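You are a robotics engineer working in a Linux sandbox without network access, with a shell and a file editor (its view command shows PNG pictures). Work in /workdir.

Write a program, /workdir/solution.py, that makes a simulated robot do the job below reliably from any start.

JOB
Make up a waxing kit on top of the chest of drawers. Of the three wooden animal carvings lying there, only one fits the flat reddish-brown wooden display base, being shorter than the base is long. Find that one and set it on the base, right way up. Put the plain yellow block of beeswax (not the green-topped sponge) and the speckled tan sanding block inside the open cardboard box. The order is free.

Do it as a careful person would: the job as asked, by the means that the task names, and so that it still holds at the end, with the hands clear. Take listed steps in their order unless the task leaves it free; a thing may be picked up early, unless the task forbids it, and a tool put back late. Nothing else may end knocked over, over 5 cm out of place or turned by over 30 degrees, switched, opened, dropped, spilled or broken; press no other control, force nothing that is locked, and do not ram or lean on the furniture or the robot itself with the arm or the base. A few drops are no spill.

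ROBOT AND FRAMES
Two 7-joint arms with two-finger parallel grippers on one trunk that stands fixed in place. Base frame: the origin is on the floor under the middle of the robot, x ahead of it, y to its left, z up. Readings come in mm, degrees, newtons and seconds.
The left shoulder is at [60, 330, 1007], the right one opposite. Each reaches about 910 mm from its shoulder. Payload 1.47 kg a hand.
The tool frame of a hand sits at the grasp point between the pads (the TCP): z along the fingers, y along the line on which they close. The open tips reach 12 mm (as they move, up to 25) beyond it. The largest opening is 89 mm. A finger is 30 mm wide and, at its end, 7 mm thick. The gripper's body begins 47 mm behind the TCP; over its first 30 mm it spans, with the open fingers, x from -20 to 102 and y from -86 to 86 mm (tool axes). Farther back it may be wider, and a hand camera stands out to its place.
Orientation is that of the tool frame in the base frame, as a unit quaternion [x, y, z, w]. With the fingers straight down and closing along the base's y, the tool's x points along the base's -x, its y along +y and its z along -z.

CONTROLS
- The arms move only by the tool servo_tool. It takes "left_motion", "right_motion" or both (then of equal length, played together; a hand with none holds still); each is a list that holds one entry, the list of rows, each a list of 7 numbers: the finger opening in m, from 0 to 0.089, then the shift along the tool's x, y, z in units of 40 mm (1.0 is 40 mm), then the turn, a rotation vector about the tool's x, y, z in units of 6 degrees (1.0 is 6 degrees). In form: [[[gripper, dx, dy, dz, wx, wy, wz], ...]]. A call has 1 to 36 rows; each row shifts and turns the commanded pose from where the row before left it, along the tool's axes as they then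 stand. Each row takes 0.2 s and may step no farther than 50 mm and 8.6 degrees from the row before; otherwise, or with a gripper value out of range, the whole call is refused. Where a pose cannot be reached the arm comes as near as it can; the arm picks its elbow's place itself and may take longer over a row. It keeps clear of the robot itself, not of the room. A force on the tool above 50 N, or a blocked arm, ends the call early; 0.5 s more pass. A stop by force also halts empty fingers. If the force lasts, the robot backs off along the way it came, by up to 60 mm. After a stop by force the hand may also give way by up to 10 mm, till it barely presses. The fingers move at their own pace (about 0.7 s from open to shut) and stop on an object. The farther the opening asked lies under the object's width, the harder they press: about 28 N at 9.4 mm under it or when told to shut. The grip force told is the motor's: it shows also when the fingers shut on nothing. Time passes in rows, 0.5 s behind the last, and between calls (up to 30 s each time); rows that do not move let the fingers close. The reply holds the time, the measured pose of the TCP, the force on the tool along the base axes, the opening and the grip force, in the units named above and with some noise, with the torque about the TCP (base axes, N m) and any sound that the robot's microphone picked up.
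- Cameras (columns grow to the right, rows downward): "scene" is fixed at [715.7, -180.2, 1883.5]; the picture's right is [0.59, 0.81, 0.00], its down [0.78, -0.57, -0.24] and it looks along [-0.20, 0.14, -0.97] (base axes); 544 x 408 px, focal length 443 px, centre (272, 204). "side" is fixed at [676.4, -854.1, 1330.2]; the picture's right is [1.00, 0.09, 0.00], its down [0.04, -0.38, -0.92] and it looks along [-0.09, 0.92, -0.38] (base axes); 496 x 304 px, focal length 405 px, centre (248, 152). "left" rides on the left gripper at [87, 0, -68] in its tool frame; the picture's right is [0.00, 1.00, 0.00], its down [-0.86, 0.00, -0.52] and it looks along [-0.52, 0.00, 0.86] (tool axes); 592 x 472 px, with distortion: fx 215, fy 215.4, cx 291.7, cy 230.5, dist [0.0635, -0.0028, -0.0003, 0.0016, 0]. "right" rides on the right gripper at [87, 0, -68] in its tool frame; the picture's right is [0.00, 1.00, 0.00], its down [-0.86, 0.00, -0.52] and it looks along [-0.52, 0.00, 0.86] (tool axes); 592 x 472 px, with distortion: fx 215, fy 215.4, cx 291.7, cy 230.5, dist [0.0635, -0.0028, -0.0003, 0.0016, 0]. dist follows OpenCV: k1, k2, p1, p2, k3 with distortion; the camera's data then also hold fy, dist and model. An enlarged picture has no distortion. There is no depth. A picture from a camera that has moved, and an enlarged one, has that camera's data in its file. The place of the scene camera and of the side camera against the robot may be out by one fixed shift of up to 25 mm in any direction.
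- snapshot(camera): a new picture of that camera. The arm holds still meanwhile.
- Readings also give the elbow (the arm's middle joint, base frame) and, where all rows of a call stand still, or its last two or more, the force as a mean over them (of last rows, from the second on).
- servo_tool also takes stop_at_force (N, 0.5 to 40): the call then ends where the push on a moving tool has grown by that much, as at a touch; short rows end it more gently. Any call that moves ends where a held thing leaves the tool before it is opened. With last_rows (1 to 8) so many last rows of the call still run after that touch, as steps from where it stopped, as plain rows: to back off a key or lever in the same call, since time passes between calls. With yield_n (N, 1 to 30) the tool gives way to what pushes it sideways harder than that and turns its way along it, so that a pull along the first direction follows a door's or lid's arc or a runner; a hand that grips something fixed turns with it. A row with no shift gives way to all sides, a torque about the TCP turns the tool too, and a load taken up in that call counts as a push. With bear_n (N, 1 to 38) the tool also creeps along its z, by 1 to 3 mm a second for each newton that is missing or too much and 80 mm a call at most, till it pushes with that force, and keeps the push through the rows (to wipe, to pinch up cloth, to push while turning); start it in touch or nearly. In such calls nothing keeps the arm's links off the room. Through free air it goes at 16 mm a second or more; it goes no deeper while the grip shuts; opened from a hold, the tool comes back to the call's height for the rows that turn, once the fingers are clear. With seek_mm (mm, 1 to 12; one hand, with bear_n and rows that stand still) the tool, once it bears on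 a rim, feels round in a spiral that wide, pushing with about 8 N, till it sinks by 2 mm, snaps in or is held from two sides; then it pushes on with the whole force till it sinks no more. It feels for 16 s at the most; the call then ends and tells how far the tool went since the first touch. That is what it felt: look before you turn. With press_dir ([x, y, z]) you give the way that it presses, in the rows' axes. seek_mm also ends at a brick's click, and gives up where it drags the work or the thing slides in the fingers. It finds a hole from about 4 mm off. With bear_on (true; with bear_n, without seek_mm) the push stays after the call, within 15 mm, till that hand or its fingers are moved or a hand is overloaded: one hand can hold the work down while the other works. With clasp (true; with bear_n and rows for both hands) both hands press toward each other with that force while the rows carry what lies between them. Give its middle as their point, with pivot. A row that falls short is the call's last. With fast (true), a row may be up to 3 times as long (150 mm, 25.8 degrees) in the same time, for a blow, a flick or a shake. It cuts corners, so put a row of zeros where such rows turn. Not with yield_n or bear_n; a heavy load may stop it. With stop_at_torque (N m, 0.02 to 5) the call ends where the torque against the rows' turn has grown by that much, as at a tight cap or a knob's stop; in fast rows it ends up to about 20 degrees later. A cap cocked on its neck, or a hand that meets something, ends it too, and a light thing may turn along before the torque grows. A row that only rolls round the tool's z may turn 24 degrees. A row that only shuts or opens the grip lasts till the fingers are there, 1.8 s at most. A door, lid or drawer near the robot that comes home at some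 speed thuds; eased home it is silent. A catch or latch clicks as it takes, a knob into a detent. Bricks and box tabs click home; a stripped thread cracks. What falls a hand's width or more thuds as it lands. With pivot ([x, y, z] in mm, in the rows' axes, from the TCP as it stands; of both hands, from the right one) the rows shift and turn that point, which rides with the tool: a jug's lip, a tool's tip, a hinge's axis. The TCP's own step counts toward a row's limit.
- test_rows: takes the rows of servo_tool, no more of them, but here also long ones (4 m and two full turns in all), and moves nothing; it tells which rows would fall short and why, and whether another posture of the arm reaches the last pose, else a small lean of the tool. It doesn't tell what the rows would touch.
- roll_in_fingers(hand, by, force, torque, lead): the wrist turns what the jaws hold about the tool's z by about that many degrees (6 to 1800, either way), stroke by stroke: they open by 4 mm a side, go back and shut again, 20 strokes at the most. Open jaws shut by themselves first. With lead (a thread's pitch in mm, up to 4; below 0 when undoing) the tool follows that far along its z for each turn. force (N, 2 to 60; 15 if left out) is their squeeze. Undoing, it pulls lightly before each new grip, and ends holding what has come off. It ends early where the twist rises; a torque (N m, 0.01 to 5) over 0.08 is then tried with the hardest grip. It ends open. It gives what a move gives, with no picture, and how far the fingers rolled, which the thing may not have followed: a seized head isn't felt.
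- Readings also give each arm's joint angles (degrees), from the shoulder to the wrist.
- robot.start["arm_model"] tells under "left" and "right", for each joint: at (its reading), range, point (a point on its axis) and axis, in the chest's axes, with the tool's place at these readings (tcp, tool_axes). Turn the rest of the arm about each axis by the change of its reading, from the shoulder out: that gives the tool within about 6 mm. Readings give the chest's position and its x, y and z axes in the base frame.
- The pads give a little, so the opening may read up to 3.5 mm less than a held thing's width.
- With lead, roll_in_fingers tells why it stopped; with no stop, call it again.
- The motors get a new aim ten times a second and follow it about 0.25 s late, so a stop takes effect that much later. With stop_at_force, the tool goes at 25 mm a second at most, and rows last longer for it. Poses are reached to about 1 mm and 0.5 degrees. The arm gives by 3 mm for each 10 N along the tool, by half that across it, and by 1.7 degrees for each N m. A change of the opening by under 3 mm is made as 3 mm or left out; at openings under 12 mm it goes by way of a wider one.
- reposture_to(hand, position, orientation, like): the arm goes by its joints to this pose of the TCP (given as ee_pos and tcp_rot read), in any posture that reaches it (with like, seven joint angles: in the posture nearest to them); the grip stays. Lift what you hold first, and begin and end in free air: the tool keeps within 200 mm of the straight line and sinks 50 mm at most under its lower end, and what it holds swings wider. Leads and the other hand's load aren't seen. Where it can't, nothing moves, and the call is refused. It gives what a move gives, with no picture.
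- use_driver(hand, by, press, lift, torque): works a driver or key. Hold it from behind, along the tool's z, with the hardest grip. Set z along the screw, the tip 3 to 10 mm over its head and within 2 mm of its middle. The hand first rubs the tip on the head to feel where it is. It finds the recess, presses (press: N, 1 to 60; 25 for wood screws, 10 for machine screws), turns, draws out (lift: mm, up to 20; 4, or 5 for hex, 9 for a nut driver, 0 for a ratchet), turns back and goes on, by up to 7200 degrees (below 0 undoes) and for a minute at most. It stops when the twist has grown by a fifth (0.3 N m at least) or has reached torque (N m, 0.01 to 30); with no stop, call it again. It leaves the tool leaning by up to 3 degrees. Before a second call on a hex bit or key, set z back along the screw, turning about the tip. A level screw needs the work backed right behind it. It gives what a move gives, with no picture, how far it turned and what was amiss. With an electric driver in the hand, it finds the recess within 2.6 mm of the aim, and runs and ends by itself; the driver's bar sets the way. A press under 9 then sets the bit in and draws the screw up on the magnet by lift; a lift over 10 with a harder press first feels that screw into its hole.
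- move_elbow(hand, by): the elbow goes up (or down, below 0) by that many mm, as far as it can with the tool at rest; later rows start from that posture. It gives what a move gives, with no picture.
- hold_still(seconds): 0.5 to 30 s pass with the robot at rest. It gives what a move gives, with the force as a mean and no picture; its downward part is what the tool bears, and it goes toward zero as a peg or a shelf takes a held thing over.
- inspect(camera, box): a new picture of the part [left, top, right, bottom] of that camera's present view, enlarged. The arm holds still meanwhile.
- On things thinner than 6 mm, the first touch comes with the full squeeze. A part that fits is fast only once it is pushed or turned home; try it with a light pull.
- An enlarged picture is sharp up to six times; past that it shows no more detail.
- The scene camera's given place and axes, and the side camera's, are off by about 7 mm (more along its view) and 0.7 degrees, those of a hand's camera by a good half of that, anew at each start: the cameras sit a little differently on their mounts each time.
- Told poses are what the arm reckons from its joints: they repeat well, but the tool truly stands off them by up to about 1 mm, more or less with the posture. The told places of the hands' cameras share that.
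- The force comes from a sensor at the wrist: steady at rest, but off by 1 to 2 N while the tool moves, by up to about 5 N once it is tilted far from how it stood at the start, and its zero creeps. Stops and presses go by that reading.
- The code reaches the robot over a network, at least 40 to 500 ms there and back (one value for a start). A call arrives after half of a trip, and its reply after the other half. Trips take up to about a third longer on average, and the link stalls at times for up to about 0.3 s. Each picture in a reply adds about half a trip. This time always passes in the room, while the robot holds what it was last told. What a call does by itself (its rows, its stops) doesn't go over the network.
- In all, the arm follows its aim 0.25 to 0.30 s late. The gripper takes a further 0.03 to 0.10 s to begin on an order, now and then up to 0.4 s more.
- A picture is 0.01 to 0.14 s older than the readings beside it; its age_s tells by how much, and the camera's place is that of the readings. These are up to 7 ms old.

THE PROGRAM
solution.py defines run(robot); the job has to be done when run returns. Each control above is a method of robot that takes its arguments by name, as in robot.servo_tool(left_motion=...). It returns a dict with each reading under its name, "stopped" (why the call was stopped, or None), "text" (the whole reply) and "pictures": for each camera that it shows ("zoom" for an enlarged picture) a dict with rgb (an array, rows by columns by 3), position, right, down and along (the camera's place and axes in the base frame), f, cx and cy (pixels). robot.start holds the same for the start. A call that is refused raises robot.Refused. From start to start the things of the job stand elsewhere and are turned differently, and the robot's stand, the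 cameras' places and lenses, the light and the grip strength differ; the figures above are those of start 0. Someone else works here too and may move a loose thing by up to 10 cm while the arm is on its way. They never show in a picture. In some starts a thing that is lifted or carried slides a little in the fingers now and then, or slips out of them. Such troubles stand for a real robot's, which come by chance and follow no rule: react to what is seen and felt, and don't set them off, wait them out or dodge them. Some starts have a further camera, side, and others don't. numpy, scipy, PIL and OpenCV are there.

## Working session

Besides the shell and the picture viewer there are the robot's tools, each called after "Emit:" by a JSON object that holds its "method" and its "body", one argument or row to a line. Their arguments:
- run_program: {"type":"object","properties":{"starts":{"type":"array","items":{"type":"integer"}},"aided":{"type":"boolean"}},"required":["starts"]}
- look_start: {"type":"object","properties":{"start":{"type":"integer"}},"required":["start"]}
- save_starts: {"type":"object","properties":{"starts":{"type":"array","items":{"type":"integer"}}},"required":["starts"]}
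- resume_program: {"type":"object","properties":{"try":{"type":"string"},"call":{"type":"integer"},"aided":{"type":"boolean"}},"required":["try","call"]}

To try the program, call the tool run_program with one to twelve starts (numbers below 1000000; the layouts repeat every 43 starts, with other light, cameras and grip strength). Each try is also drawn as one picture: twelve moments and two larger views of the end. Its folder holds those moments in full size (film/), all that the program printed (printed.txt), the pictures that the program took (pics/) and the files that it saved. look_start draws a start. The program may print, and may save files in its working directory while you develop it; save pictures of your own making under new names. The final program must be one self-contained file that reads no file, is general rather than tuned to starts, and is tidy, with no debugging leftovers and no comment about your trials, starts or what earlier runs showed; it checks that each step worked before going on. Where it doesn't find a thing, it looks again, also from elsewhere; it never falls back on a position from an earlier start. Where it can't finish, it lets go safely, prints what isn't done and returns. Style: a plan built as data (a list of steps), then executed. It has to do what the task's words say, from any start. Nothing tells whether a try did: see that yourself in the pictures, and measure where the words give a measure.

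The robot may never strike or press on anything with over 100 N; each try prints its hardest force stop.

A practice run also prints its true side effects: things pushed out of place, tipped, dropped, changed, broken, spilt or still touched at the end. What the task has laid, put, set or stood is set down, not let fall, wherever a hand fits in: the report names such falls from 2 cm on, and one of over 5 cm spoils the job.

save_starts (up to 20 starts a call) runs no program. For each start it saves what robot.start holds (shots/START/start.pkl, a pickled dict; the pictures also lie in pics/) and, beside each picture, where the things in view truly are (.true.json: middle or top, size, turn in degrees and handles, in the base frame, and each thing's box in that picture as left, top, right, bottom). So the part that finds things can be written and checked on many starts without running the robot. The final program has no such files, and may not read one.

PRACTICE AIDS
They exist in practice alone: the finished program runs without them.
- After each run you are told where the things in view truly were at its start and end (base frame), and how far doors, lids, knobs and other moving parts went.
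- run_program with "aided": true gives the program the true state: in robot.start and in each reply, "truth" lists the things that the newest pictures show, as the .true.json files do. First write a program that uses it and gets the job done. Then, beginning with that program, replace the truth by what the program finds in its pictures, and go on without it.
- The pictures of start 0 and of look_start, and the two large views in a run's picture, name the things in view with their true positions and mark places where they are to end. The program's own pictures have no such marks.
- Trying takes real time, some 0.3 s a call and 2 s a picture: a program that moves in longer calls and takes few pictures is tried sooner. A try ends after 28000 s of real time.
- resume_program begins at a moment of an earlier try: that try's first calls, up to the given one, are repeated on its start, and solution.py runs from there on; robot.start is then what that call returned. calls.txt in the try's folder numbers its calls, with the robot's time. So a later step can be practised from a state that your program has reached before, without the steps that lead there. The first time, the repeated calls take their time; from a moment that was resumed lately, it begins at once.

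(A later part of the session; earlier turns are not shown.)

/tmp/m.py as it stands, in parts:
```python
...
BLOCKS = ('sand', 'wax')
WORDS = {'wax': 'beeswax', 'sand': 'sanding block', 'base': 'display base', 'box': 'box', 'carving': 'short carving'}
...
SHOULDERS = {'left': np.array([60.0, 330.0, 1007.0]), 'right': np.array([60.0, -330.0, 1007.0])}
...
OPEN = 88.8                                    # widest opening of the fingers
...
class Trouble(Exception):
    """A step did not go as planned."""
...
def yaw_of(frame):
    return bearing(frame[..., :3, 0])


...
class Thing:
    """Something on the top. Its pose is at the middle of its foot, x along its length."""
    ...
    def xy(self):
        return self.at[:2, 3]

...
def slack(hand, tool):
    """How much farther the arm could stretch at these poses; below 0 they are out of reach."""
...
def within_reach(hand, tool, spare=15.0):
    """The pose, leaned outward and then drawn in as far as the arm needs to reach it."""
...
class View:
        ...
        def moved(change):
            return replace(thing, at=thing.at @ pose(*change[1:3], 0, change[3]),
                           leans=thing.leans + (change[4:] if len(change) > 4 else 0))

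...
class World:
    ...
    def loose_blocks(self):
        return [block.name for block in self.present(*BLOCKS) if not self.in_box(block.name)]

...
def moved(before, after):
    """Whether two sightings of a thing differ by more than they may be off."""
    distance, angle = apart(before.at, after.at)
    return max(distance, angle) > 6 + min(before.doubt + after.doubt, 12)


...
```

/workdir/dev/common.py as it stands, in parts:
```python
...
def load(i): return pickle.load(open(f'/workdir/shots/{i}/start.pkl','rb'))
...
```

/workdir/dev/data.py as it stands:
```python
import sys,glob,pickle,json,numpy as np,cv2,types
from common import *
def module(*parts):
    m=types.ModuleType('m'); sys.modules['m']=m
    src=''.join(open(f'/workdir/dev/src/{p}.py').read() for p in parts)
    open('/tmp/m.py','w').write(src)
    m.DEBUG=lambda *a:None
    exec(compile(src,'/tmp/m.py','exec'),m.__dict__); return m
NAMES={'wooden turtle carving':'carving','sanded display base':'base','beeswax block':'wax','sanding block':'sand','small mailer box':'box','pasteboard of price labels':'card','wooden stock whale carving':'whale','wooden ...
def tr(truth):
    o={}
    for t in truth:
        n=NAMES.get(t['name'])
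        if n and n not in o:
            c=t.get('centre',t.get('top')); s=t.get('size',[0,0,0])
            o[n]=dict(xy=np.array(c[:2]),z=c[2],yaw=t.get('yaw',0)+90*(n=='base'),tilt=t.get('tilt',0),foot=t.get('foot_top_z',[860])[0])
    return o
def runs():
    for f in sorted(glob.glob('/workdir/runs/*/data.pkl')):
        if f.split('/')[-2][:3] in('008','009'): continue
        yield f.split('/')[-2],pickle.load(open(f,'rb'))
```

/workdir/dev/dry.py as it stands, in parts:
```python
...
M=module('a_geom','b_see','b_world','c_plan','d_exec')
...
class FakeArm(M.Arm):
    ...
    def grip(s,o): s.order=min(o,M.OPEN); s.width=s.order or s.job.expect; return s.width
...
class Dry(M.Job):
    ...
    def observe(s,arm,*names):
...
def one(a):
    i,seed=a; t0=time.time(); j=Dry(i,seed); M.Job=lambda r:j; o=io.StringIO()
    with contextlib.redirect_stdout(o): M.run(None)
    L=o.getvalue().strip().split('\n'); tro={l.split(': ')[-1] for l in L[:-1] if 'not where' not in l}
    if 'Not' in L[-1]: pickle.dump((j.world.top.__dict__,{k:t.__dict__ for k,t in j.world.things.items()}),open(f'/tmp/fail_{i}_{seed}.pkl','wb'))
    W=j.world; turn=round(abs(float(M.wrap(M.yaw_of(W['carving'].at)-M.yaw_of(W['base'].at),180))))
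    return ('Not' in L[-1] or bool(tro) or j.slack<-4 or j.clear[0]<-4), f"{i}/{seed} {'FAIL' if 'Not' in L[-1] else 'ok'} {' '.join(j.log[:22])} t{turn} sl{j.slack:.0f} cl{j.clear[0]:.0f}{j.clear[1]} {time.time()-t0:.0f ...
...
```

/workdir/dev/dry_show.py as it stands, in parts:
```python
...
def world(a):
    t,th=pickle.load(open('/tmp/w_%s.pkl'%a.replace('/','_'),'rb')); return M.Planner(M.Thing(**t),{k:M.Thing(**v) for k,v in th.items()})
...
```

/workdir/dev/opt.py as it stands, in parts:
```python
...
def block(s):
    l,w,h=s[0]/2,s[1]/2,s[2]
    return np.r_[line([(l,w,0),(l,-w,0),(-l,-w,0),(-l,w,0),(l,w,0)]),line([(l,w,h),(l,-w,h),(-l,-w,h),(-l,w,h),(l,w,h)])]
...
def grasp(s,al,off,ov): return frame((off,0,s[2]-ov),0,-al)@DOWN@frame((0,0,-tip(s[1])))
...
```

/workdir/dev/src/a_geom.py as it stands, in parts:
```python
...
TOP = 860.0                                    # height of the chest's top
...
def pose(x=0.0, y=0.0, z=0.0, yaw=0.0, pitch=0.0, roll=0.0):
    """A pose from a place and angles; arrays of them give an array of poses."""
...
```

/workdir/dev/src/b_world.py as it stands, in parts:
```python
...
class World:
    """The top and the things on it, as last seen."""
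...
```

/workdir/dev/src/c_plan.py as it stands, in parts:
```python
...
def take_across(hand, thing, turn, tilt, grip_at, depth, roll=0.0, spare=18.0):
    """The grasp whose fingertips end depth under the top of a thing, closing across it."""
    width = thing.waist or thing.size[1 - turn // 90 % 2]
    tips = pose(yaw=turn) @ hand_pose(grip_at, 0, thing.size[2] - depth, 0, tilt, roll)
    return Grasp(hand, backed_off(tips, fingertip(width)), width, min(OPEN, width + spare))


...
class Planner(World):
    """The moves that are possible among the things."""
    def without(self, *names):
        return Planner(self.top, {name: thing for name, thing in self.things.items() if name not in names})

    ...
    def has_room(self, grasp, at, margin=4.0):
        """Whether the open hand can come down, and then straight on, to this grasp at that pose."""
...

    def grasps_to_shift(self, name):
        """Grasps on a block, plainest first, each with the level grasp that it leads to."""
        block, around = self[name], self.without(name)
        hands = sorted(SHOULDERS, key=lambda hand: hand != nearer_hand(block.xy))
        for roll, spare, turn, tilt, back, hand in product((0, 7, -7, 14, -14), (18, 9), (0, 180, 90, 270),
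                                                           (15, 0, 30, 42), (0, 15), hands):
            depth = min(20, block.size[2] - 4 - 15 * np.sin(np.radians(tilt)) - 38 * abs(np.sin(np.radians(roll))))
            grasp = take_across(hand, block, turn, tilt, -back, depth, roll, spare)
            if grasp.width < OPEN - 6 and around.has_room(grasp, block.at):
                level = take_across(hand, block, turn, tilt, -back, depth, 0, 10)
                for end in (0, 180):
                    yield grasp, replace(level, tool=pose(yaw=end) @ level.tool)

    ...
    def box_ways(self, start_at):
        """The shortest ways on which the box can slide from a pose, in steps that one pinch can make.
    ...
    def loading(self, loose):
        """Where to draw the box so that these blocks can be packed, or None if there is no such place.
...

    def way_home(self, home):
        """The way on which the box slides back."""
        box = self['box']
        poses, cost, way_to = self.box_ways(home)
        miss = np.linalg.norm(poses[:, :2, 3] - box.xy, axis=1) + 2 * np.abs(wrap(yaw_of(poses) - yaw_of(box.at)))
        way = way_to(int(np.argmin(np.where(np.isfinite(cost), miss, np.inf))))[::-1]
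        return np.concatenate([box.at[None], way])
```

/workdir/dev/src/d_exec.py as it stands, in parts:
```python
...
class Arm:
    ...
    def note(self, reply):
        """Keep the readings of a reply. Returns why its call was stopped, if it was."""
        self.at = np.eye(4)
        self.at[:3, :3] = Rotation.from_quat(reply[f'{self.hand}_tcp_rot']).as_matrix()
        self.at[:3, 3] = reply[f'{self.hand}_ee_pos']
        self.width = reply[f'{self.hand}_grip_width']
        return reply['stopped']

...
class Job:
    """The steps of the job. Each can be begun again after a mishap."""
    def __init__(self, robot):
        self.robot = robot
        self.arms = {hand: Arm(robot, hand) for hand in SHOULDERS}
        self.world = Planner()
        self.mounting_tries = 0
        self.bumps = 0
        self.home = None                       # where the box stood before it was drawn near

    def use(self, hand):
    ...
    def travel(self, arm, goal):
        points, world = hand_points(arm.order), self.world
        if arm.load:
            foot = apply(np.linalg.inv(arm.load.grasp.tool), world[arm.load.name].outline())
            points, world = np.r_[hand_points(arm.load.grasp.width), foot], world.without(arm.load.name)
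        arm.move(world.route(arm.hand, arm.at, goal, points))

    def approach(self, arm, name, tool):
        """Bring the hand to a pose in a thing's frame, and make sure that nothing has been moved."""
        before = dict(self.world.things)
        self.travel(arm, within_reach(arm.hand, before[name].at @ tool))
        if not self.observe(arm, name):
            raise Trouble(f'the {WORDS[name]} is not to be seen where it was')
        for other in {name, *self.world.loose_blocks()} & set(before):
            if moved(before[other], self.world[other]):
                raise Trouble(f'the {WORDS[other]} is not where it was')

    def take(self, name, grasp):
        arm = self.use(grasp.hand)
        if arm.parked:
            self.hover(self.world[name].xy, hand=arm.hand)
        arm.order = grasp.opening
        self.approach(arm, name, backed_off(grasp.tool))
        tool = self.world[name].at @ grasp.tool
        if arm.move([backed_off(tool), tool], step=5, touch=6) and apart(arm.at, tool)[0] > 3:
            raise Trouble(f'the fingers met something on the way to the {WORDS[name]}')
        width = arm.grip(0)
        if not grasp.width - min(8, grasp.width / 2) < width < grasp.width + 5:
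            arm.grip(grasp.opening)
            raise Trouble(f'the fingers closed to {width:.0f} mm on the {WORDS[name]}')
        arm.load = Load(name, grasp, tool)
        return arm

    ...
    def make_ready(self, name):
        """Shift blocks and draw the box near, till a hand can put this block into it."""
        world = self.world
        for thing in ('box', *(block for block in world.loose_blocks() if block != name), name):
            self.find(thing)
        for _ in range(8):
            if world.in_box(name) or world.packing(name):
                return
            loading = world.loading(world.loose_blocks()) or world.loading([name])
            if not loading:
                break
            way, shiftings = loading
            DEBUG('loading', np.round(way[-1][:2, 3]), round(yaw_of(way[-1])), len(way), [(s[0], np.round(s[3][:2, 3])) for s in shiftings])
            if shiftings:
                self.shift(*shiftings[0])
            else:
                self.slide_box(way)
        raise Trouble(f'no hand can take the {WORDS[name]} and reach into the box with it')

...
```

View /workdir/view/g.png

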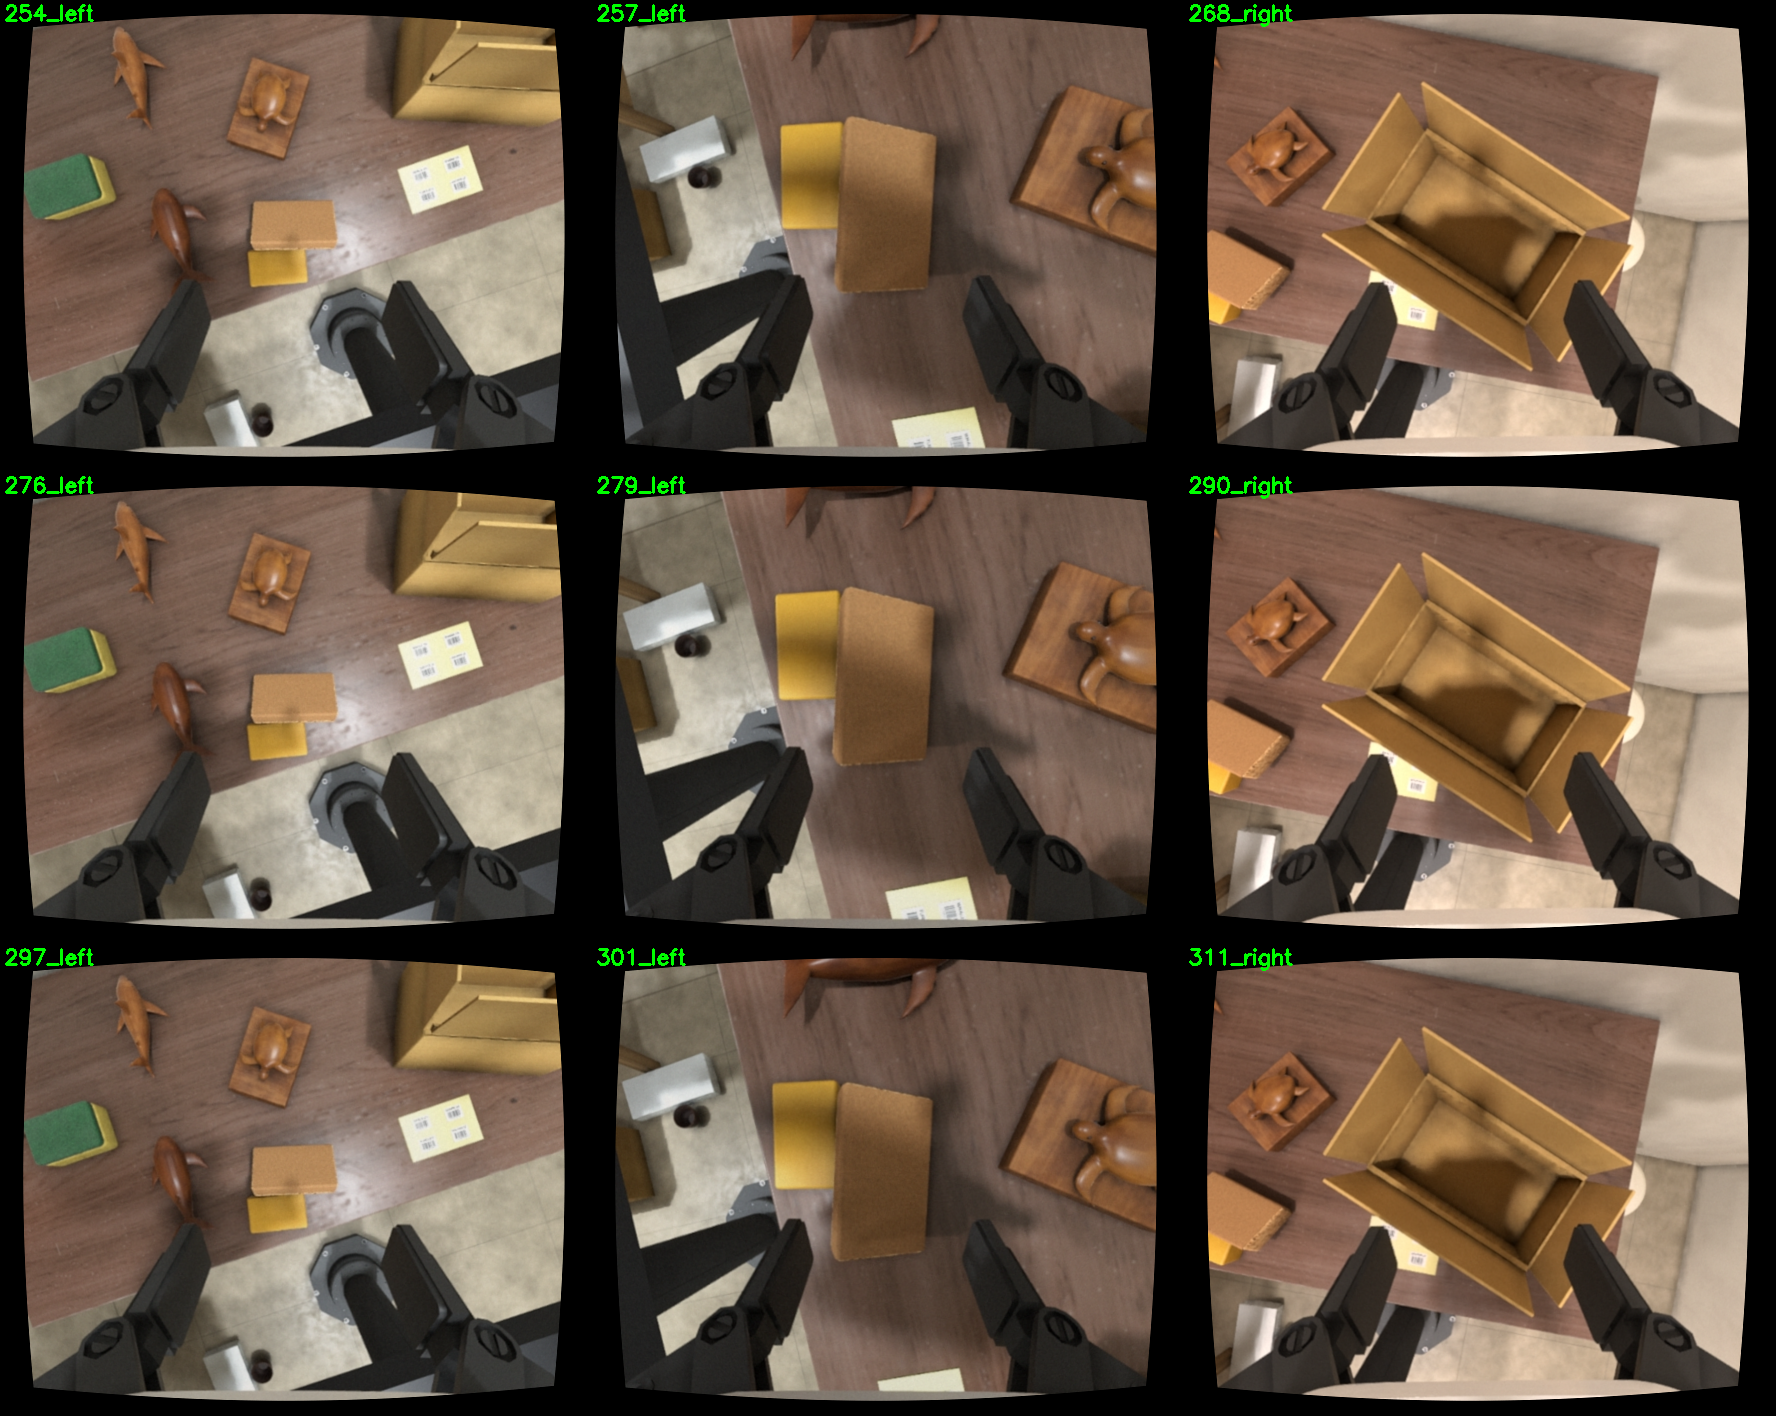

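```bash
cd /workdir/dev; cp -r src src_v3a; python - <<'E'
import re
p='src/c_plan.py'; s=open(p).read()
s=s.replace('''    def way_home(self, home):''','''    def clearing(self, name):
        """The way on which the box slides off a block till a hand has room to take that, or None."""
        poses, cost, way_to = self.box_ways(self['box'].at)
        nodes = np.argsort(cost)[:np.isfinite(cost).sum()]
        grasps = [grasp for grasp, _ in islice(self.without('box').grasps_to_shift(name), 0, 16, 2)]
        for node in nodes[np.unique(np.geomspace(1, len(nodes), 200).astype(int)) - 1]:
            beside = Planner(self.top, {'box': replace(self['box'], at=poses[node])})
            if any(beside.has_room(grasp, self[name].at, gap=15) for grasp in grasps):
                return way_to(node)
        return None

    def way_home(self, home):''')
open(p,'w').write(s)
E
cat > /tmp/t_b.py <<'E'
import sys; sys.path.insert(0,'/workdir/dev')
from dry import *
for f in('5720','35_3','35_6'):
    top,th=pickle.load(open(f'/tmp/fail_{f}.pkl','rb')); W=M.Planner(M.Thing(**top),{k:M.Thing(**v) for k,v in th.items()})
    s=W['sand']; print(f,s.xy.round(),round(M.yaw_of(s.at)),W['box'].xy.round(),round(M.yaw_of(W['box'].at)),W.loose_blocks(), np.linalg.norm(s.xy-M.SHOULDERS['right'][:2]))
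    around=W.without('sand'); nobox=W.without('sand','box')
    for roll in(0,7,-7,14,-14,21,-21,28,-28):
        n=[0,0]; best=-99
        for spare,turn,tilt,back,hand in M.product((18,9),(0,180),(15,0,30,42),(0,15,30),M.SHOULDERS):
            depth=min(20,s.size[2]-4-15*np.sin(np.radians(tilt))-38*abs(np.sin(np.radians(roll))))
            g=M.take_across(hand,s,turn,tilt,-back,depth,roll,spare)
            n[0]+=around.has_room(g,s.at); n[1]+=nobox.has_room(g,s.at); best=max(best,M.slack(hand,s.at@g.tool))
        print('  ',roll,n,round(best))
E
python /tmp/t_b.py
```

```text
5720 [ 836. -303.] 110 [ 833. -145.] 154 ['sand', 'wax'] 776.4695744200155
   0 [0, 0] -17
   7 [np.int64(0), np.int64(6)] 15
   -7 [0, 0] -32
   14 [np.int64(0), np.int64(20)] 45
   -14 [0, 0] -1
   21 [np.int64(8), np.int64(24)] 73
   -21 [np.int64(6), np.int64(6)] 27
   28 [np.int64(9), np.int64(24)] 98
   -28 [np.int64(14), np.int64(14)] 54
35_3 [ 938. -331.] -120 [ 769. -155.] -92 ['sand'] 878.1232584400993
   0 [0, 0] -72
   7 [0, 0] -99
   -7 [0, 0] -44
   14 [0, 0] -99
   -14 [0, 0] -18
   21 [0, 0] -82
   -21 [0, 0] 5
   28 [0, 0] -58
   -28 [np.int64(8), np.int64(8)] 24
35_6 [ 944. -348.] -107 [ 767. -148.] -93 ['sand'] 884.0475725714546
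   0 [0, 0] -99
   7 [0, 0] -99
   -7 [0, 0] -95
   14 [0, 0] -99
   -14 [0, 0] -65
   21 [0, 0] -78
   -21 [0, 0] -37
   28 [0, 0] -52
   -28 [0, 0] -13
```

```bash
cd /workdir/dev; cp src_v3a/c_plan.py src/c_plan.py; python - <<'E'
p='src/c_plan.py'; s=open(p).read()
s=s.replace('''    def way_home(self, home):''','''    def clearing(self, name):
        """Where to slide the box so that it no longer shuts in a block: as from loading, or None."""
        if any(self.grasps_to_shift(name)) or not any(self.without('box').grasps_to_shift(name, margin=10)):
            return None
        poses, cost, way_to = self.box_ways(self['box'].at)
        nodes = np.argsort(cost)[1:np.isfinite(cost).sum()]
        for node in (nodes[k] for k in np.geomspace(10, 10000, 50).astype(int) if k < len(nodes)):
            after = self.without()
            after.note(replace(self['box'], at=poses[node]))
            if any(after.grasps_to_shift(name, margin=10)):
                return way_to(node), []
        return None

    def way_home(self, home):''')
s=s.replace("def grasps_to_shift(self, name):","def grasps_to_shift(self, name, margin=4.0):")
s=s.replace("if grasp.width < OPEN - 6 and around.has_room(grasp, block.at):","if grasp.width < OPEN - 6 and around.has_room(grasp, block.at, margin):")
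open(p,'w').write(s)
p='src/d_exec.py'; s=open(p).read()
s=s.replace("or world.loading([name])\n","or world.loading([name]) or world.clearing(name)\n")
s=s.replace('''        self.bumps = 0
        self.home''','''        self.bumps = 0
        self.missed = set()                    # what the last look from close by did not show
        self.home''')
s=s.replace('''        """Bring the hand to a pose in a thing's frame, and make sure that nothing has been moved."""
        before = dict(self.world.things)
        self.travel(arm, within_reach(arm.hand, before[name].at @ tool))
        if not self.observe(arm, name):
            raise Trouble(f'the {WORDS[name]} is not to be seen where it was')
''','''        """Bring the hand to a pose in a thing's frame, and make sure that nothing has been moved.

        A thing that is twice found from above but not from close by is left to the sense of touch.
        """
        before = dict(self.world.things)
        self.travel(arm, within_reach(arm.hand, before[name].at @ tool))
        if not self.observe(arm, name) and name not in self.missed:
            self.missed.add(name)
            raise Trouble(f'the {WORDS[name]} is not to be seen where it was')
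        self.missed.discard(name)
''')
s=s.replace('''        width = arm.grip(0)
        if not grasp.width - min(8, grasp.width / 2) < width < grasp.width + 5:
''','''        width = arm.grip(0)
        propped = self.world[name].size[2] if name in BLOCKS else 0    # a block propped up is held by two edges
        if not grasp.width - min(8, grasp.width / 2) < width < np.hypot(grasp.width, propped) + 5:
''')
open(p,'w').write(s)
E
cat > /tmp/t_b.py <<'E'
import sys; sys.path.insert(0,'/workdir/dev')
from dry import *
import dry
for seed in(0,4,8):
  for f in('5720',):
    top,th=pickle.load(open(f'/tmp/fail_{f}.pkl','rb'))
    dry.layout=lambda i:(M.Thing(**top),{k:M.Thing(**v) for k,v in th.items()})
    print(one((1,seed)))
E
python /tmp/t_b.py
```

```text
(np.False_, '1/0 ok box:r 26 shift sand:r box:r 103 sand:r wax:r box:r 88 t0 sl19 cl-1sand 13s ')
(np.False_, '1/4 ok box:r 33 shift sand:r box:r 149 sand:r wax:r box:r 128 t1 sl15 cl-1wax 12s ')
(np.False_, '1/8 ok box:r 31 shift sand:r box:r 116 sand:r wax:r box:r 83 t1 sl15 cl-1sand 14s ')
```

```bash
cd /workdir/dev; cat src/r1.py src/z_drop.py src/z_log.py; ls /workdir/runs | tail -30 | tr '\n' ' '; sed -n 170,236p /workdir/runs/032_start6241/calls.txt | tr '\n' ';'; echo; cat /workdir/runs/032_start5720/calls.txt | sed -n 40,110p | tr '\n' ';'
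```

```text
def DEBUG(*a): print(*a)
def camera_mount(p, w): return None
def run(robot):
    arm = Arm(robot, 'right'); arm.order = 0
    print(robot.start['text'])
    print(slack('right', arm.at), posture(robot.start['arm_model']['right'], np.array(robot.start['chest position']), arm.at) if 'arm_model' in robot.start else None)

_approach = Job.approach; DROPPED = set()
def approach(self, arm, name, tool):
    _approach(self, arm, name, tool)
    if arm.load and arm.load.name not in DROPPED and arm.load.name != "carving":
        DROPPED.add(arm.load.name); arm.grip(arm.width + 12); arm.grip(0); arm.check_load()
Job.approach = approach

import pickle, time, traceback
LOG = open('debug.txt', 'w'); DATA = []; CLOCK = [0]
def DEBUG(*a): print('%5.0f' % CLOCK[0], *a, file=LOG, flush=True)
_view, _take_in, _run, _note = Arm.view, World.take_in, run, Arm.note
def note(self, reply):
    CLOCK[0] = reply['time_s']; return _note(self, reply)
Arm.note = note
def view(self, load_parts=()):
    self.check_load(self.note(self.robot.hold_still(seconds=0.5)))
    r = self.robot.snapshot(camera=self.hand); p = r['pictures'][self.hand]
    DATA.append(dict(hand=self.hand, at=self.at.copy(), width=self.width, load=self.load and (self.load.name, self.load.grasp.tool), name=None, pic=p, truth=r.get('truth')))
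    return View(p, self.at @ self.mount, [*hand_parts(self.at, self.width), *load_parts])
Arm.view = view
NAMES = {'wooden turtle carving': 'carving', 'sanded display base': 'base', 'beeswax block': 'wax', 'sanding block': 'sand', 'small mailer box': 'box'}
def take_in(self, views, sought=(), held=None):
    DATA[-1].update(before={k: dict(v.__dict__) for k, v in self.things.items()}, top=dict(self.top.__dict__), sought=tuple(sought), name=sought and sought[0])
    t0 = time.process_time(); seen = _take_in(self, views, sought, held); errs = []
    for t in DATA[-1]['truth'] or ():
        n = NAMES.get(t['name'])
        if n in seen and (n in sought or len(views) > 1):
            d = np.linalg.norm(self[n].xy - t.get('centre', t.get('top'))[:2]); a = wrap(yaw_of(self[n].at) - t['yaw'] - 90 * (n == 'base'), 180)
            errs.append('%s %.1f %.1f%s' % (n, d, a, ' BIG' if d > 7 or abs(a) > 5 else ''))
    DEBUG('  view', len(DATA) - 1, errs, '%.1fs' % (time.process_time() - t0), {n: (*self[n].xy.round().astype(int).tolist(), round(yaw_of(self[n].at))) for n in sought if n in self.things})
    return seen
World.take_in = take_in
def run(robot):
    try: _run(robot)
    except Exception: print(traceback.format_exc()[-700:])
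    pickle.dump(dict(start=dict(robot.start), data=DATA), open('data.pkl', 'wb'))
024_start2625 024_start2747 024_start2869 024_start2991 024_start3113 024_start3235 024_start3357 025_start2015 030_start2015 030_start4010 030_start4028 030_start4030 030_start4031 030_start4041 030_start4056 030_start4103 030_start46 031_start4056 032_start5590 032_start5720 032_start5850 032_start5981 032_start6111 032_start6241 032_start6371 032_start6501 032_start6631 032_start6761 032_start6892 032_start7022 170 357.6 s hold_still;171 358.0 s snapshot;172 360.6 s reposture_to;173 362.0 s hold_still;174 362.4 s snapshot;175 371.0 s servo_tool;176 372.5 s hold_still;177 372.9 s snapshot;178 377.9 s servo_tool;179 380.2 s servo_tool;180 383.2 s servo_tool;181 385.2 s servo_tool;182 387.1 s servo_tool;183 388.5 s servo_tool;184 391.7 s reposture_to;185 394.2 s reposture_to;186 395.6 s hold_still;187 396.1 s snapshot;188 400.0 s reposture_to;189 402.4 s reposture_to;190 403.8 s hold_still;191 404.2 s snapshot;192 406.1 s reposture_to;193 407.5 s hold_still;194 408.0 s snapshot;195 415.6 s servo_tool;196 417.1 s hold_still;197 417.6 s snapshot;198 421.8 s servo_tool;199 423.6 s servo_tool;200 425.0 s servo_tool;201 427.2 s servo_tool;202 429.2 s servo_tool;203 430.9 s servo_tool;204 434.2 s reposture_to;205 436.7 s reposture_to;206 438.1 s hold_still;207 438.6 s snapshot;208 442.5 s reposture_to;209 444.9 s reposture_to;210 446.3 s hold_still;211 446.7 s snapshot;212 448.6 s reposture_to;213 450.0 s hold_still;214 450.4 s snapshot;215 458.2 s servo_tool;216 459.7 s hold_still;217 460.1 s snapshot;218 464.2 s servo_tool;219 466.3 s servo_tool;220 468.1 s servo_tool;221 470.1 s servo_tool;222 472.1 s servo_tool;223 473.4 s servo_tool;224 476.7 s reposture_to;225 479.7 s reposture_to;226 481.1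 s hold_still;227 481.5 s snapshot;228 486.2 s reposture_to;229 488.8 s reposture_to;230 490.2 s hold_still;231 490.7 s snapshot;232 492.7 s reposture_to;233 494.1 s hold_still;234 494.5 s snapshot;235 502.3 s servo_tool;236 503.7 s hold_still;
40 69.9 s snapshot;41 73.0 s reposture_to;42 76.2 s reposture_to;43 77.4 s hold_still;44 77.6 s snapshot;45 82.2 s reposture_to;46 83.4 s hold_still;47 83.6 s snapshot;48 85.8 s reposture_to;49 87.0 s hold_still;50 87.2 s snapshot;51 94.6 s servo_tool;52 95.8 s hold_still;53 96.0 s snapshot;54 99.0 s servo_tool;55 100.3 s servo_tool;56 101.4 s servo_tool;57 104.0 s reposture_to;58 105.2 s hold_still;59 105.4 s snapshot;60 109.8 s reposture_to;61 111.0 s hold_still;62 111.2 s snapshot;63 114.5 s reposture_to;64 115.7 s hold_still;65 115.9 s snapshot;66 128.0 s reposture_to;67 129.2 s hold_still;68 129.4 s snapshot;69 133.9 s reposture_to;70 135.1 s hold_still;71 135.3 s snapshot;72 137.9 s reposture_to;73 139.1 s hold_still;74 139.3 s snapshot;75 151.4 s reposture_to;76 152.6 s hold_still;77 152.8 s snapshot;78 156.6 s reposture_to;79 157.8 s hold_still;80 158.0 s snapshot;81 160.5 s reposture_to;82 161.8 s hold_still;83 162.0 s snapshot;84 173.2 s reposture_to;85 174.4 s hold_still;86 174.6 s snapshot;87 178.2 s reposture_to;88 179.4 s hold_still;89 179.6 s snapshot;90 182.2 s reposture_to;91 183.3 s hold_still;92 183.5 s snapshot;93 195.0 s reposture_to;94 196.2 s hold_still;95 196.4 s snapshot;96 200.8 s reposture_to;97 202.1 s hold_still;98 202.2 s snapshot;99 205.5 s reposture_to;100 206.7 s hold_still;101 206.9 s snapshot;102 218.3 s reposture_to;103 219.5 s hold_still;104 219.7 s snapshot;105 223.5 s reposture_to;106 224.7 s hold_still;107 224.9 s snapshot;108 227.3 s reposture_to;109 228.5 s hold_still;110 228.7 s snapshot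;
```

```bash
cd /workdir/dev; cat > src/z_resume.py <<'E'

_run2 = run
def run(robot):
    print('keys', [k for k in robot.start if k in ('arm_model', 'chest position')])
    pics = {h: robot.snapshot(camera=h)['pictures'][h] for h in ('left', 'right')}
    robot.start['pictures'] = pics
    _run2(robot)
E
cd src; cat a_geom.py b_see.py b_world.py c_plan.py d_exec.py z_log.py z_resume.py > /workdir/solution.py; python -m py_compile /workdir/solution.py
```

```text
(no output)
```

Emit:
{"method": "resume_program", "body": {
  "try": "032_start6241",
  "call": 227,
  "aided": true
}}

```text
start 6241: the program ran to its end; ended at 3480 s after 1628 calls; force stops 0; side effects: mailer was pushed out of place; picture: runs/033_start6241/film.png
truly, at the start (base frame, mm): wooden turtle carving middle [596.0, 137.0, 872.0], turned -127.0 degrees; sanded display base middle [812.0, 108.0, 870.0], turned 53.0 degrees; beeswax block middle [832.0, -294.0, 872.0], turned -81.0 degrees; small mailer box top [827.0, -81.0, 863.0], turned -157.0 degrees; sanding block middle [719.0, -286.0, 875.0], turned 32.0 degrees
truly, at the end (base frame, mm): wooden turtle carving middle [815.0, 105.0, 892.0], turned 148.0 degrees; sanded display base middle [812.0, 108.0, 870.0], turned 53.0 degrees; beeswax block middle [791.0, -136.0, 876.0], turned -159.0 degrees; small mailer box top [765.0, -187.0, 863.0], turned -112.0 degrees; sanding block middle [751.0, -224.0, 879.0], turned -152.0 degrees
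truly, parts that move: small mailer box second short flap turns from 0 (shut) to 110 (open) degrees: 102 at the start, 102 to 102.1 on the way, 102.1 at the end; small mailer box front long flap turns from 0 (shut) to 110 (open) degrees: 104 at the start, 100.8 to 104 on the way, 100.8 at the end; small mailer box back long flap turns from 0 (shut) to 110 (open) degrees: 100 at the start, 100 to 100.2 on the way, 100.2 at the end; small mailer box first short flap turns from 0 (shut) to 110 (open) degrees: 98 at the start, 98 to 98.1 on the way, 98.1 at the end; top chest drawer slides from 0 (shut) to 393 (open) mm: 0 at the start, 0 to 0 on the way, 0 at the end
s not found.
Trying to set the carving that fits on the display base: the short carving was not found.
Trying to set the carving that fits on the display base: the short carving was not found.
Trying to set the carving that fits on the display base: the short carving was not found.
Trying to set the carving that fits on the display base: the short carving was not found.
Trying to set the carving that fits on the display base: the short carving was not found.
Trying to set the carving that fits on the display base: the short carving was not found.
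Trying to set the carving that fits on the display base: the short carving was not found.
Trying to set the carving that fits on the display base: the short carving was not found.
Trying to set the carving that fits on the display base: the short carving was not found.
Trying to set the carving that fits on the display base: the short carving was not found.
Trying to set the carving that fits on the display base: the short carving was not found.
Trying to set the carving that fits on the display base: the short carving was not found.
Trying to set the carving that fits on the display base: the short carving was not found.
Trying to set the carving that fits on the display base: the short carving was not found.
Trying to set the carving that fits on the display base: the short carving was not found.
Trying to set the carving that fits on the display base: the short carving was not found.
Trying to set the carving that fits on the display base: the short carving was not found.
Trying to set the carving that fits on the display base: the short carving was not found.
Trying to set the carving that fits on the display base: the short carving was not found.
Trying to set the carving that fits on the display base: the short carving was not found.
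Trying to set the carving that fits on the display base: the short carving was not found.
Trying to set the carving that fits on the display base: the short carving was not found.
Trying to set the carving that fits on the display base: the short carving was not found.
Trying to set the carving that fits on the display base: the short carving was not found.
Trying to set the carving that fits on the display base: the short carving was not found.
Trying to set the carving that fits on the display base: the short carving was not found.
Trying to set the carving that fits on the display base: the short carving was not found.
Not done: set the carving that fits on the display base.
```

```bash
cd /workdir/runs/033_start6241; uniq -c printed.txt; grep -v -E "swing|  view|survey" debug.txt | grep -n -A200 "== put the sanding" | head -230 | cut -c1-170
```

```text
      1 keys ['chest position', 'arm_model']
     10 Trying to set the carving that fits on the display base: the short carving was not found.
      1 Trying to put the beeswax in the box: the beeswax slipped out of the fingers.
     30 Trying to set the carving that fits on the display base: the short carving was not found.
      1 Not done: set the carving that fits on the display base.
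33: 1242 == put the sanding block in the box
34- 1248 observe ('box', 'box') {'box', 'base'}
35- 1256 observe ('wax', 'wax') {'sand', 'labels', 'wax', 'base'}
36- 1264 observe ('sand', 'sand') {'wax', 'sand', 'labels', 'base', 'box'}
37- 1264 loading [ 764. -187.] 68 1 [('sand', array([604.,  36.]))]
38- 1271 move right [721.  -6. 948.] [0.8 0.3] 80.0 None
39- 1272 observe ('sand',) {'sand', 'base'}
40- 1277 move right [738.  -8. 890.] [0.4 0.4] 80.0 None
41- 1279 grip 0 62.0
42- 1281 move right [722.  -5. 948.] [0.4 0. ] 62.0 None
43- 1285 move right [600.  50. 922.] [1.  0.4] 62.0 None
44- 1287 move right [602.  43. 899.] [1.3 0.3] 62.0 None
45- 1289 move right [602.  41. 890.] [2.9 0.3] 62.0 None
46- 1289 lowered [-0.3 -0.4 -0. ]
47- 1291 grip 74 74.0
48- 1293 move right [597.  55. 945.] [2.5 0.1] 74.0 None
49- 1295 move right [ 599.   55. 1085.] [1.5 0.3] 74.0 None
50- 1297 grip 88.8 88.8
51- 1302 observe ('sand', 'sand') {'wax', 'sand', 'labels', 'base', 'box'}
52- 1308 move right [603.  36. 956.] [1.6 0.3] 80.0 None
53- 1309 observe ('sand',) {'sand', 'wax', 'labels'}
54- 1314 move right [600.  50. 897.] [0.5 0.1] 80.0 None
55- 1316 grip 0 62.0
56- 1318 move right [605.  34. 955.] [0.6 0. ] 62.0 None
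57- 1322 move right [ 765. -201. 1065.] [0.6 0.1] 62.0 None
58- 1323 observe ('box',) {'box'}
59- 1327 move right [ 767. -200. 1039.] [0.5 0.3] 62.0 None
60- 1332 move right [ 763. -218.  948.] [1.3 0.2] 62.0 None
61- 1335 move right [ 764. -217.  911.] [1.3 0.1] 62.0 None
62- 1338 move right [ 764. -217.  902.] [5.4 0.3] 62.0 stopped in row 10 (right hand): the force on the tool changed by as much as was asked; the commanded pose now lies 
63- 1338 lowered [0.2 0.3 2.4]
64- 1339 grip 69 68.8
65- 1343 move right [ 766. -201.  995.] [1.2 0.3] 68.8 None
66- 1345 move right [ 767. -201. 1084.] [0.8 0.3] 68.8 None
67- 1346 grip 88.8 88.8
68- 1350 observe ('sand', 'box') {'box', 'base', 'sand'}
69- 1350 == put the beeswax in the box
70- 1354 observe ('box', 'box') {'box', 'base', 'sand'}
71- 1362 observe ('wax', 'wax') {'labels', 'wax', 'base'}
72- 1372 move right [592. 166. 950.] [1.2 0.6] 68.0 None
73- 1373 observe ('wax',) {'wax'}
74- 1377 move right [599. 184. 893.] [0.7 0.5] 68.0 None
75- 1380 grip 0 50.0
76- 1382 move right [589. 165. 950.] [0.7 0. ] 50.0 None
77- 1383 move right [589. 165. 958.] [381.   40.6] 0.0 stopped in row 1 (right hand): the held thing left the tool; the commanded pose is now the measured one
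78- 1383 trouble the beeswax slipped out of the fingers
79- 1384 grip 66 66.4
80- 1386 move right [ 578.  148. 1015.] [0.7 0. ] 66.4 None
81- 1386 == put the beeswax in the box
82- 1388 move right [ 579.  148. 1084.] [0.6 0. ] 66.0 None
83- 1390 grip 88.8 88.8
84- 1393 observe ('box', 'box') {'box', 'base', 'sand'}
85- 1401 observe ('wax', 'wax') {'labels', 'wax', 'base'}
86- 1410 move right [582. 168. 951.] [2.1 0.6] 68.0 None
87- 1411 observe ('wax',) {'wax'}
88- 1416 move right [592. 184. 894.] [1.1 0.5] 68.0 None
89- 1418 grip 0 50.0
90- 1420 move right [579. 168. 949.] [0.7 0.1] 50.0 None
91- 1425 move right [ 787. -144. 1061.] [1.5 0.2] 50.0 None
92- 1426 observe ('box',) {'box', 'base'}
93- 1429 move right [ 789. -142. 1037.] [0.9 0.2] 50.0 None
94- 1434 move right [ 795. -134.  941.] [1.  0.1] 50.0 None
95- 1437 move right [ 797. -134.  906.] [0.8 0. ] 50.0 None
96- 1440 move right [ 796. -134.  898.] [4.2 0.2] 50.0 None
97- 1440 lowered [ 0.1 -0.2  1.1]
98- 1442 grip 57 57.2
99- 1445 move right [ 788. -144.  988.] [3.5 0.6] 57.2 None
100- 1446 move right [ 789. -143. 1084.] [1.3 0.3] 57.2 None
101- 1448 grip 88.8 88.4
102- 1451 observe ('wax', 'box') {'box', 'wax', 'sand', 'base'}
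103- 1451 == set the carving that fits on the display base
104- 1460 observe ('base', 'base') {'box', 'base'}
105- 1515 trouble the short carving was not found
106- 1515 == set the carving that fits on the display base
107- 1525 observe ('base', 'base') {'box', 'base'}
108- 1581 trouble the short carving was not found
109- 1581 == set the carving that fits on the display base
110- 1589 observe ('base', 'base') {'box', 'base'}
111- 1644 trouble the short carving was not found
112- 1644 == set the carving that fits on the display base
113- 1654 observe ('base', 'base') {'box', 'base'}
114- 1712 trouble the short carving was not found
115- 1712 == set the carving that fits on the display base
116- 1720 observe ('base', 'base') {'box', 'base'}
117- 1776 trouble the short carving was not found
118- 1776 == set the carving that fits on the display base
119- 1784 observe ('base', 'base') {'box', 'base'}
120- 1839 trouble the short carving was not found
121- 1839 == set the carving that fits on the display base
122- 1847 observe ('base', 'base') {'box', 'base'}
123- 1901 trouble the short carving was not found
124- 1901 == set the carving that fits on the display base
125- 1909 observe ('base', 'base') {'box', 'base'}
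126- 1964 trouble the short carving was not found
127- 1964 == set the carving that fits on the display base
128- 1974 observe ('base', 'base') {'box', 'base'}
129- 2028 trouble the short carving was not found
130- 2028 == set the carving that fits on the display base
131- 2036 observe ('base', 'base') {'box', 'base'}
132- 2093 trouble the short carving was not found
133- 2093 == look the work over
134- 2101 observe ('base', 'base') {'box', 'base'}
135- 2110 observe ('box', 'box', 'sand', 'wax') {'box', 'wax', 'sand', 'base'}
136- 2110 == bring the hands clear
137- 2114 == draw the hands in
138- 2114 == look over the top
139- 2168 == set the carving that fits on the display base
140- 2177 observe ('base', 'base') {'box', 'base'}
141- 2231 trouble the short carving was not found
142- 2231 == set the carving that fits on the display base
143- 2240 observe ('base', 'base') {'box', 'base'}
144- 2299 trouble the short carving was not found
145- 2299 == set the carving that fits on the display base
146- 2309 observe ('base', 'base') {'box', 'base'}
147- 2364 trouble the short carving was not found
148- 2364 == set the carving that fits on the display base
149- 2373 observe ('base', 'base') {'box', 'base'}
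150- 2429 trouble the short carving was not found
151- 2429 == set the carving that fits on the display base
152- 2438 observe ('base', 'base') {'box', 'base'}
153- 2495 trouble the short carving was not found
154- 2495 == set the carving that fits on the display base
155- 2505 observe ('base', 'base') {'box', 'base'}
156- 2562 trouble the short carving was not found
157- 2562 == set the carving that fits on the display base
158- 2571 observe ('base', 'base') {'box', 'base'}
159- 2626 trouble the short carving was not found
160- 2626 == set the carving that fits on the display base
161- 2635 observe ('base', 'base') {'box', 'base'}
162- 2692 trouble the short carving was not found
163- 2692 == set the carving that fits on the display base
164- 2700 observe ('base', 'base') {'box', 'base'}
165- 2754 trouble the short carving was not found
166- 2754 == set the carving that fits on the display base
167- 2762 observe ('base', 'base') {'box', 'base'}
168- 2816 trouble the short carving was not found
169- 2816 == set the carving that fits on the display base
170- 2825 observe ('base', 'base') {'box', 'base'}
171- 2880 trouble the short carving was not found
172- 2880 == set the carving that fits on the display base
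173- 2888 observe ('base', 'base') {'box', 'base'}
174- 2944 trouble the short carving was not found
175- 2944 == set the carving that fits on the display base
176- 2953 observe ('base', 'base') {'box', 'base'}
177- 3008 trouble the short carving was not found
178- 3008 == set the carving that fits on the display base
179- 3016 observe ('base', 'base') {'box', 'base'}
180- 3072 trouble the short carving was not found
181- 3072 == set the carving that fits on the display base
182- 3080 observe ('base', 'base') {'box', 'base'}
183- 3134 trouble the short carving was not found
184- 3134 == set the carving that fits on the display base
185- 3143 observe ('base', 'base') {'box', 'base'}
186- 3199 trouble the short carving was not found
187- 3199 == set the carving that fits on the display base
188- 3207 observe ('base', 'base') {'box', 'base'}
189- 3265 trouble the short carving was not found
190- 3265 == set the carving that fits on the display base
191- 3273 observe ('base', 'base') {'box', 'base'}
192- 3331 trouble the short carving was not found
193- 3331 == set the carving that fits on the display base
194- 3340 observe ('base', 'base') {'box', 'base'}
195- 3396 trouble the short carving was not found
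196- 3396 == set the carving that fits on the display base
197- 3404 observe ('base', 'base') {'box', 'base'}
198- 3459 trouble the short carving was not found
199- 3459 == look the work over
200- 3468 observe ('base', 'base') {'box', 'base'}
201- 3476 observe ('box', 'box', 'sand', 'wax') {'box', 'wax', 'sand', 'base'}
202- 3476 == bring the hands clear
```

```bash
cd /workdir/dev; cat > src/z_resume.py <<'E'

_run2 = run
World.mounted = lambda self: True
World.missing = lambda self: [n for n in WORDS if n not in self.things and n != 'carving']
_init = Job.__init__
def init(self, robot):
    _init(self, robot); self.home = pose(827, -81, TOP, 23)
Job.__init__ = init
def run(robot):
    robot.start['pictures'] = {h: robot.snapshot(camera=h)['pictures'][h] for h in ('left', 'right')}
    _run2(robot)
E
cd src; cat a_geom.py b_see.py b_world.py c_plan.py d_exec.py z_log.py z_resume.py > /workdir/solution.py; python -m py_compile /workdir/solution.py
```

```text
(no output)
```

Emit:
{"method": "resume_program", "body": {
  "try": "032_start6241",
  "call": 247,
  "aided": true
}}

```text
start 6241: the program ran to its end; ended at 883 s after 156 calls; force stops 0; side effects: none; picture: runs/034_start6241/film.png
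truly, at the start (base frame, mm): wooden turtle carving middle [596.0, 137.0, 872.0], turned -127.0 degrees; sanded display base middle [812.0, 108.0, 870.0], turned 53.0 degrees; beeswax block middle [832.0, -294.0, 872.0], turned -81.0 degrees; small mailer box top [827.0, -81.0, 863.0], turned -157.0 degrees; sanding block middle [719.0, -286.0, 875.0], turned 32.0 degrees
truly, at the end (base frame, mm): wooden turtle carving middle [815.0, 105.0, 892.0], turned 148.0 degrees; sanded display base middle [812.0, 108.0, 870.0], turned 53.0 degrees; beeswax block middle [882.0, -65.0, 876.0], turned 156.0 degrees; small mailer box top [827.0, -82.0, 863.0], turned -157.0 degrees; sanding block middle [792.0, -100.0, 879.0], turned 163.0 degrees
truly, parts that move: small mailer box front long flap turns from 0 (shut) to 110 (open) degrees: 100.8 at the start, 100.6 to 101.7 on the way, 101.7 at the end; small mailer box second short flap turns from 0 (shut) to 110 (open) degrees: 102 at the start, 102 to 102.1 on the way, 102.1 at the end; small mailer box back long flap turns from 0 (shut) to 110 (open) degrees: 100.2 at the start, 100.2 to 100.6 on the way, 100.6 at the end; small mailer box first short flap turns from 0 (shut) to 110 (open) degrees: 98 at the start, 98 to 98.6 on the way, 98.6 at the end; top chest drawer slides from 0 (shut) to 393 (open) mm: 0 at the start, 0 to 0 on the way, 0 at the end
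Trying to put the beeswax in the box: the beeswax slipped out of the fingers.
Trying to put the beeswax in the box: the beeswax slipped out of the fingers.
The waxing kit is made up.
```

```bash
cd /workdir/runs/034_start6241; grep -v -E "swing|survey" debug.txt | head -60 | cut -c1-170
```

```text
  528 == draw the hands in
  551 == look over the top
  571   view 2 ['base 1.8 0.1', 'wax 2.9 0.2', 'box 2.7 -1.1', 'sand 1.5 -0.3', 'box 2.7 -1.1'] 4.6s {'wax': (595, 180, 61), 'sand': (742, -8, 171), 'base': (811, 109, 14
  571 == put the sanding block in the box
  580   view 3 ['box 1.1 -0.4', 'box 1.1 -0.4'] 1.2s {'box': (764, -188, 68)}
  580 observe ('box', 'box') {'box', 'base'}
  589   view 4 ['wax 1.1 0.0'] 0.1s {'wax': (598, 178, 61)}
  589 observe ('wax', 'wax') {'labels', 'base', 'sand', 'wax'}
  597   view 5 ['sand 1.6 0.2'] 0.6s {'sand': (741, -9, 171)}
  597 observe ('sand', 'sand') {'base', 'box', 'sand', 'labels', 'wax'}
  597 loading [ 764. -188.] 68 1 [('sand', array([604.,  36.]))]
  603 move right [720.  -5. 948.] [0.8 0.5] 80.0 None
  604   view 6 ['sand 0.6 0.3'] 0.1s {'sand': (744, -9, 171)}
  604 observe ('sand',) {'base', 'sand'}
  609 move right [738.  -8. 890.] [0.6 0.4] 80.0 None
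  611 grip 0 62.0
  613 move right [722.  -6. 948.] [0.4 0.5] 62.0 None
  616 move right [601.  49. 924.] [2.5 0.6] 62.0 None
  618 move right [602.  43. 897.] [2.7 0.2] 62.0 None
  621 move right [602.  41. 890.] [3.  0.4] 62.0 None
  621 lowered [-0.1  0.1 -0. ]
  623 grip 74 74.0
  625 move right [598.  55. 944.] [3.5 0. ] 74.0 None
  627 move right [ 598.   55. 1086.] [0.8 0.3] 74.0 None
  628 grip 88.8 88.8
  633   view 7 [] 0.2s {'sand': (603, 36, 108)}
  633 observe ('sand', 'sand') {'base', 'box', 'sand', 'labels', 'wax'}
  639 move right [602.  36. 955.] [1.2 0.3] 80.0 None
  640   view 8 [] 0.1s {'sand': (604, 36, 108)}
  640 observe ('sand',) {'labels', 'sand', 'wax'}
  645 move right [599.  49. 897.] [0.9 0.4] 80.0 None
  647 grip 0 62.0
  649 move right [605.  35. 954.] [1.7 0.3] 62.0 None
  653 move right [ 765. -202. 1065.] [1.1 0.3] 62.0 None
  655   view 9 ['box 0.6 0.1', 'box 0.6 0.1'] 0.6s {'box': (766, -187, 68)}
  655 observe ('box',) {'box'}
  658 move right [ 767. -200. 1039.] [0.8 0.2] 62.0 None
  663 move right [ 763. -217.  948.] [0.9 0.3] 62.0 None
  666 move right [ 764. -217.  910.] [0.6 0.2] 62.0 None
  669 move right [ 764. -217.  901.] [4.  0.1] 62.0 stopped in row 9 (right hand): the force on the tool changed by as much as was asked; the commanded pose now lies on t
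  669 lowered [0.2 0.2 1. ]
  670 grip 69 68.8
  674 move right [ 766. -201.  995.] [0.8 0.3] 68.8 None
  675 move right [ 767. -201. 1083.] [2.2 0.2] 68.8 None
  677 grip 88.8 88.8
  680   view 10 ['box 0.7 -0.2', 'sand 2.5 -0.2', 'box 0.7 -0.2'] 1.2s {'sand': (750, -223, 28), 'box': (764, -187, 68)}
  680 observe ('sand', 'box') {'box', 'base', 'sand'}
  680 == put the beeswax in the box
  685   view 11 ['box 0.8 -0.2', 'box 0.8 -0.2'] 1.2s {'box': (764, -188, 68)}
  685 observe ('box', 'box') {'box', 'base', 'sand'}
  694   view 12 ['wax 0.5 0.1'] 0.1s {'wax': (597, 178, 61)}
  694 observe ('wax', 'wax') {'labels', 'base', 'wax'}
  704 move right [590. 167. 950.] [1.3 0.1] 68.0 None
  705   view 13 ['wax 1.5 0.1'] 0.1s {'wax': (596, 178, 61)}
  705 observe ('wax',) {'wax'}
  710 move right [599. 184. 894.] [0.6 0.1] 68.0 None
  712 grip 0 50.0
  714 move right [590. 169. 938.] [13.6  0.1] 0.0 stopped in row 5 (right hand): the held thing left the tool; the commanded pose is now the measured one
  714 trouble the beeswax slipped out of the fingers
  716 grip 66 66.4
```

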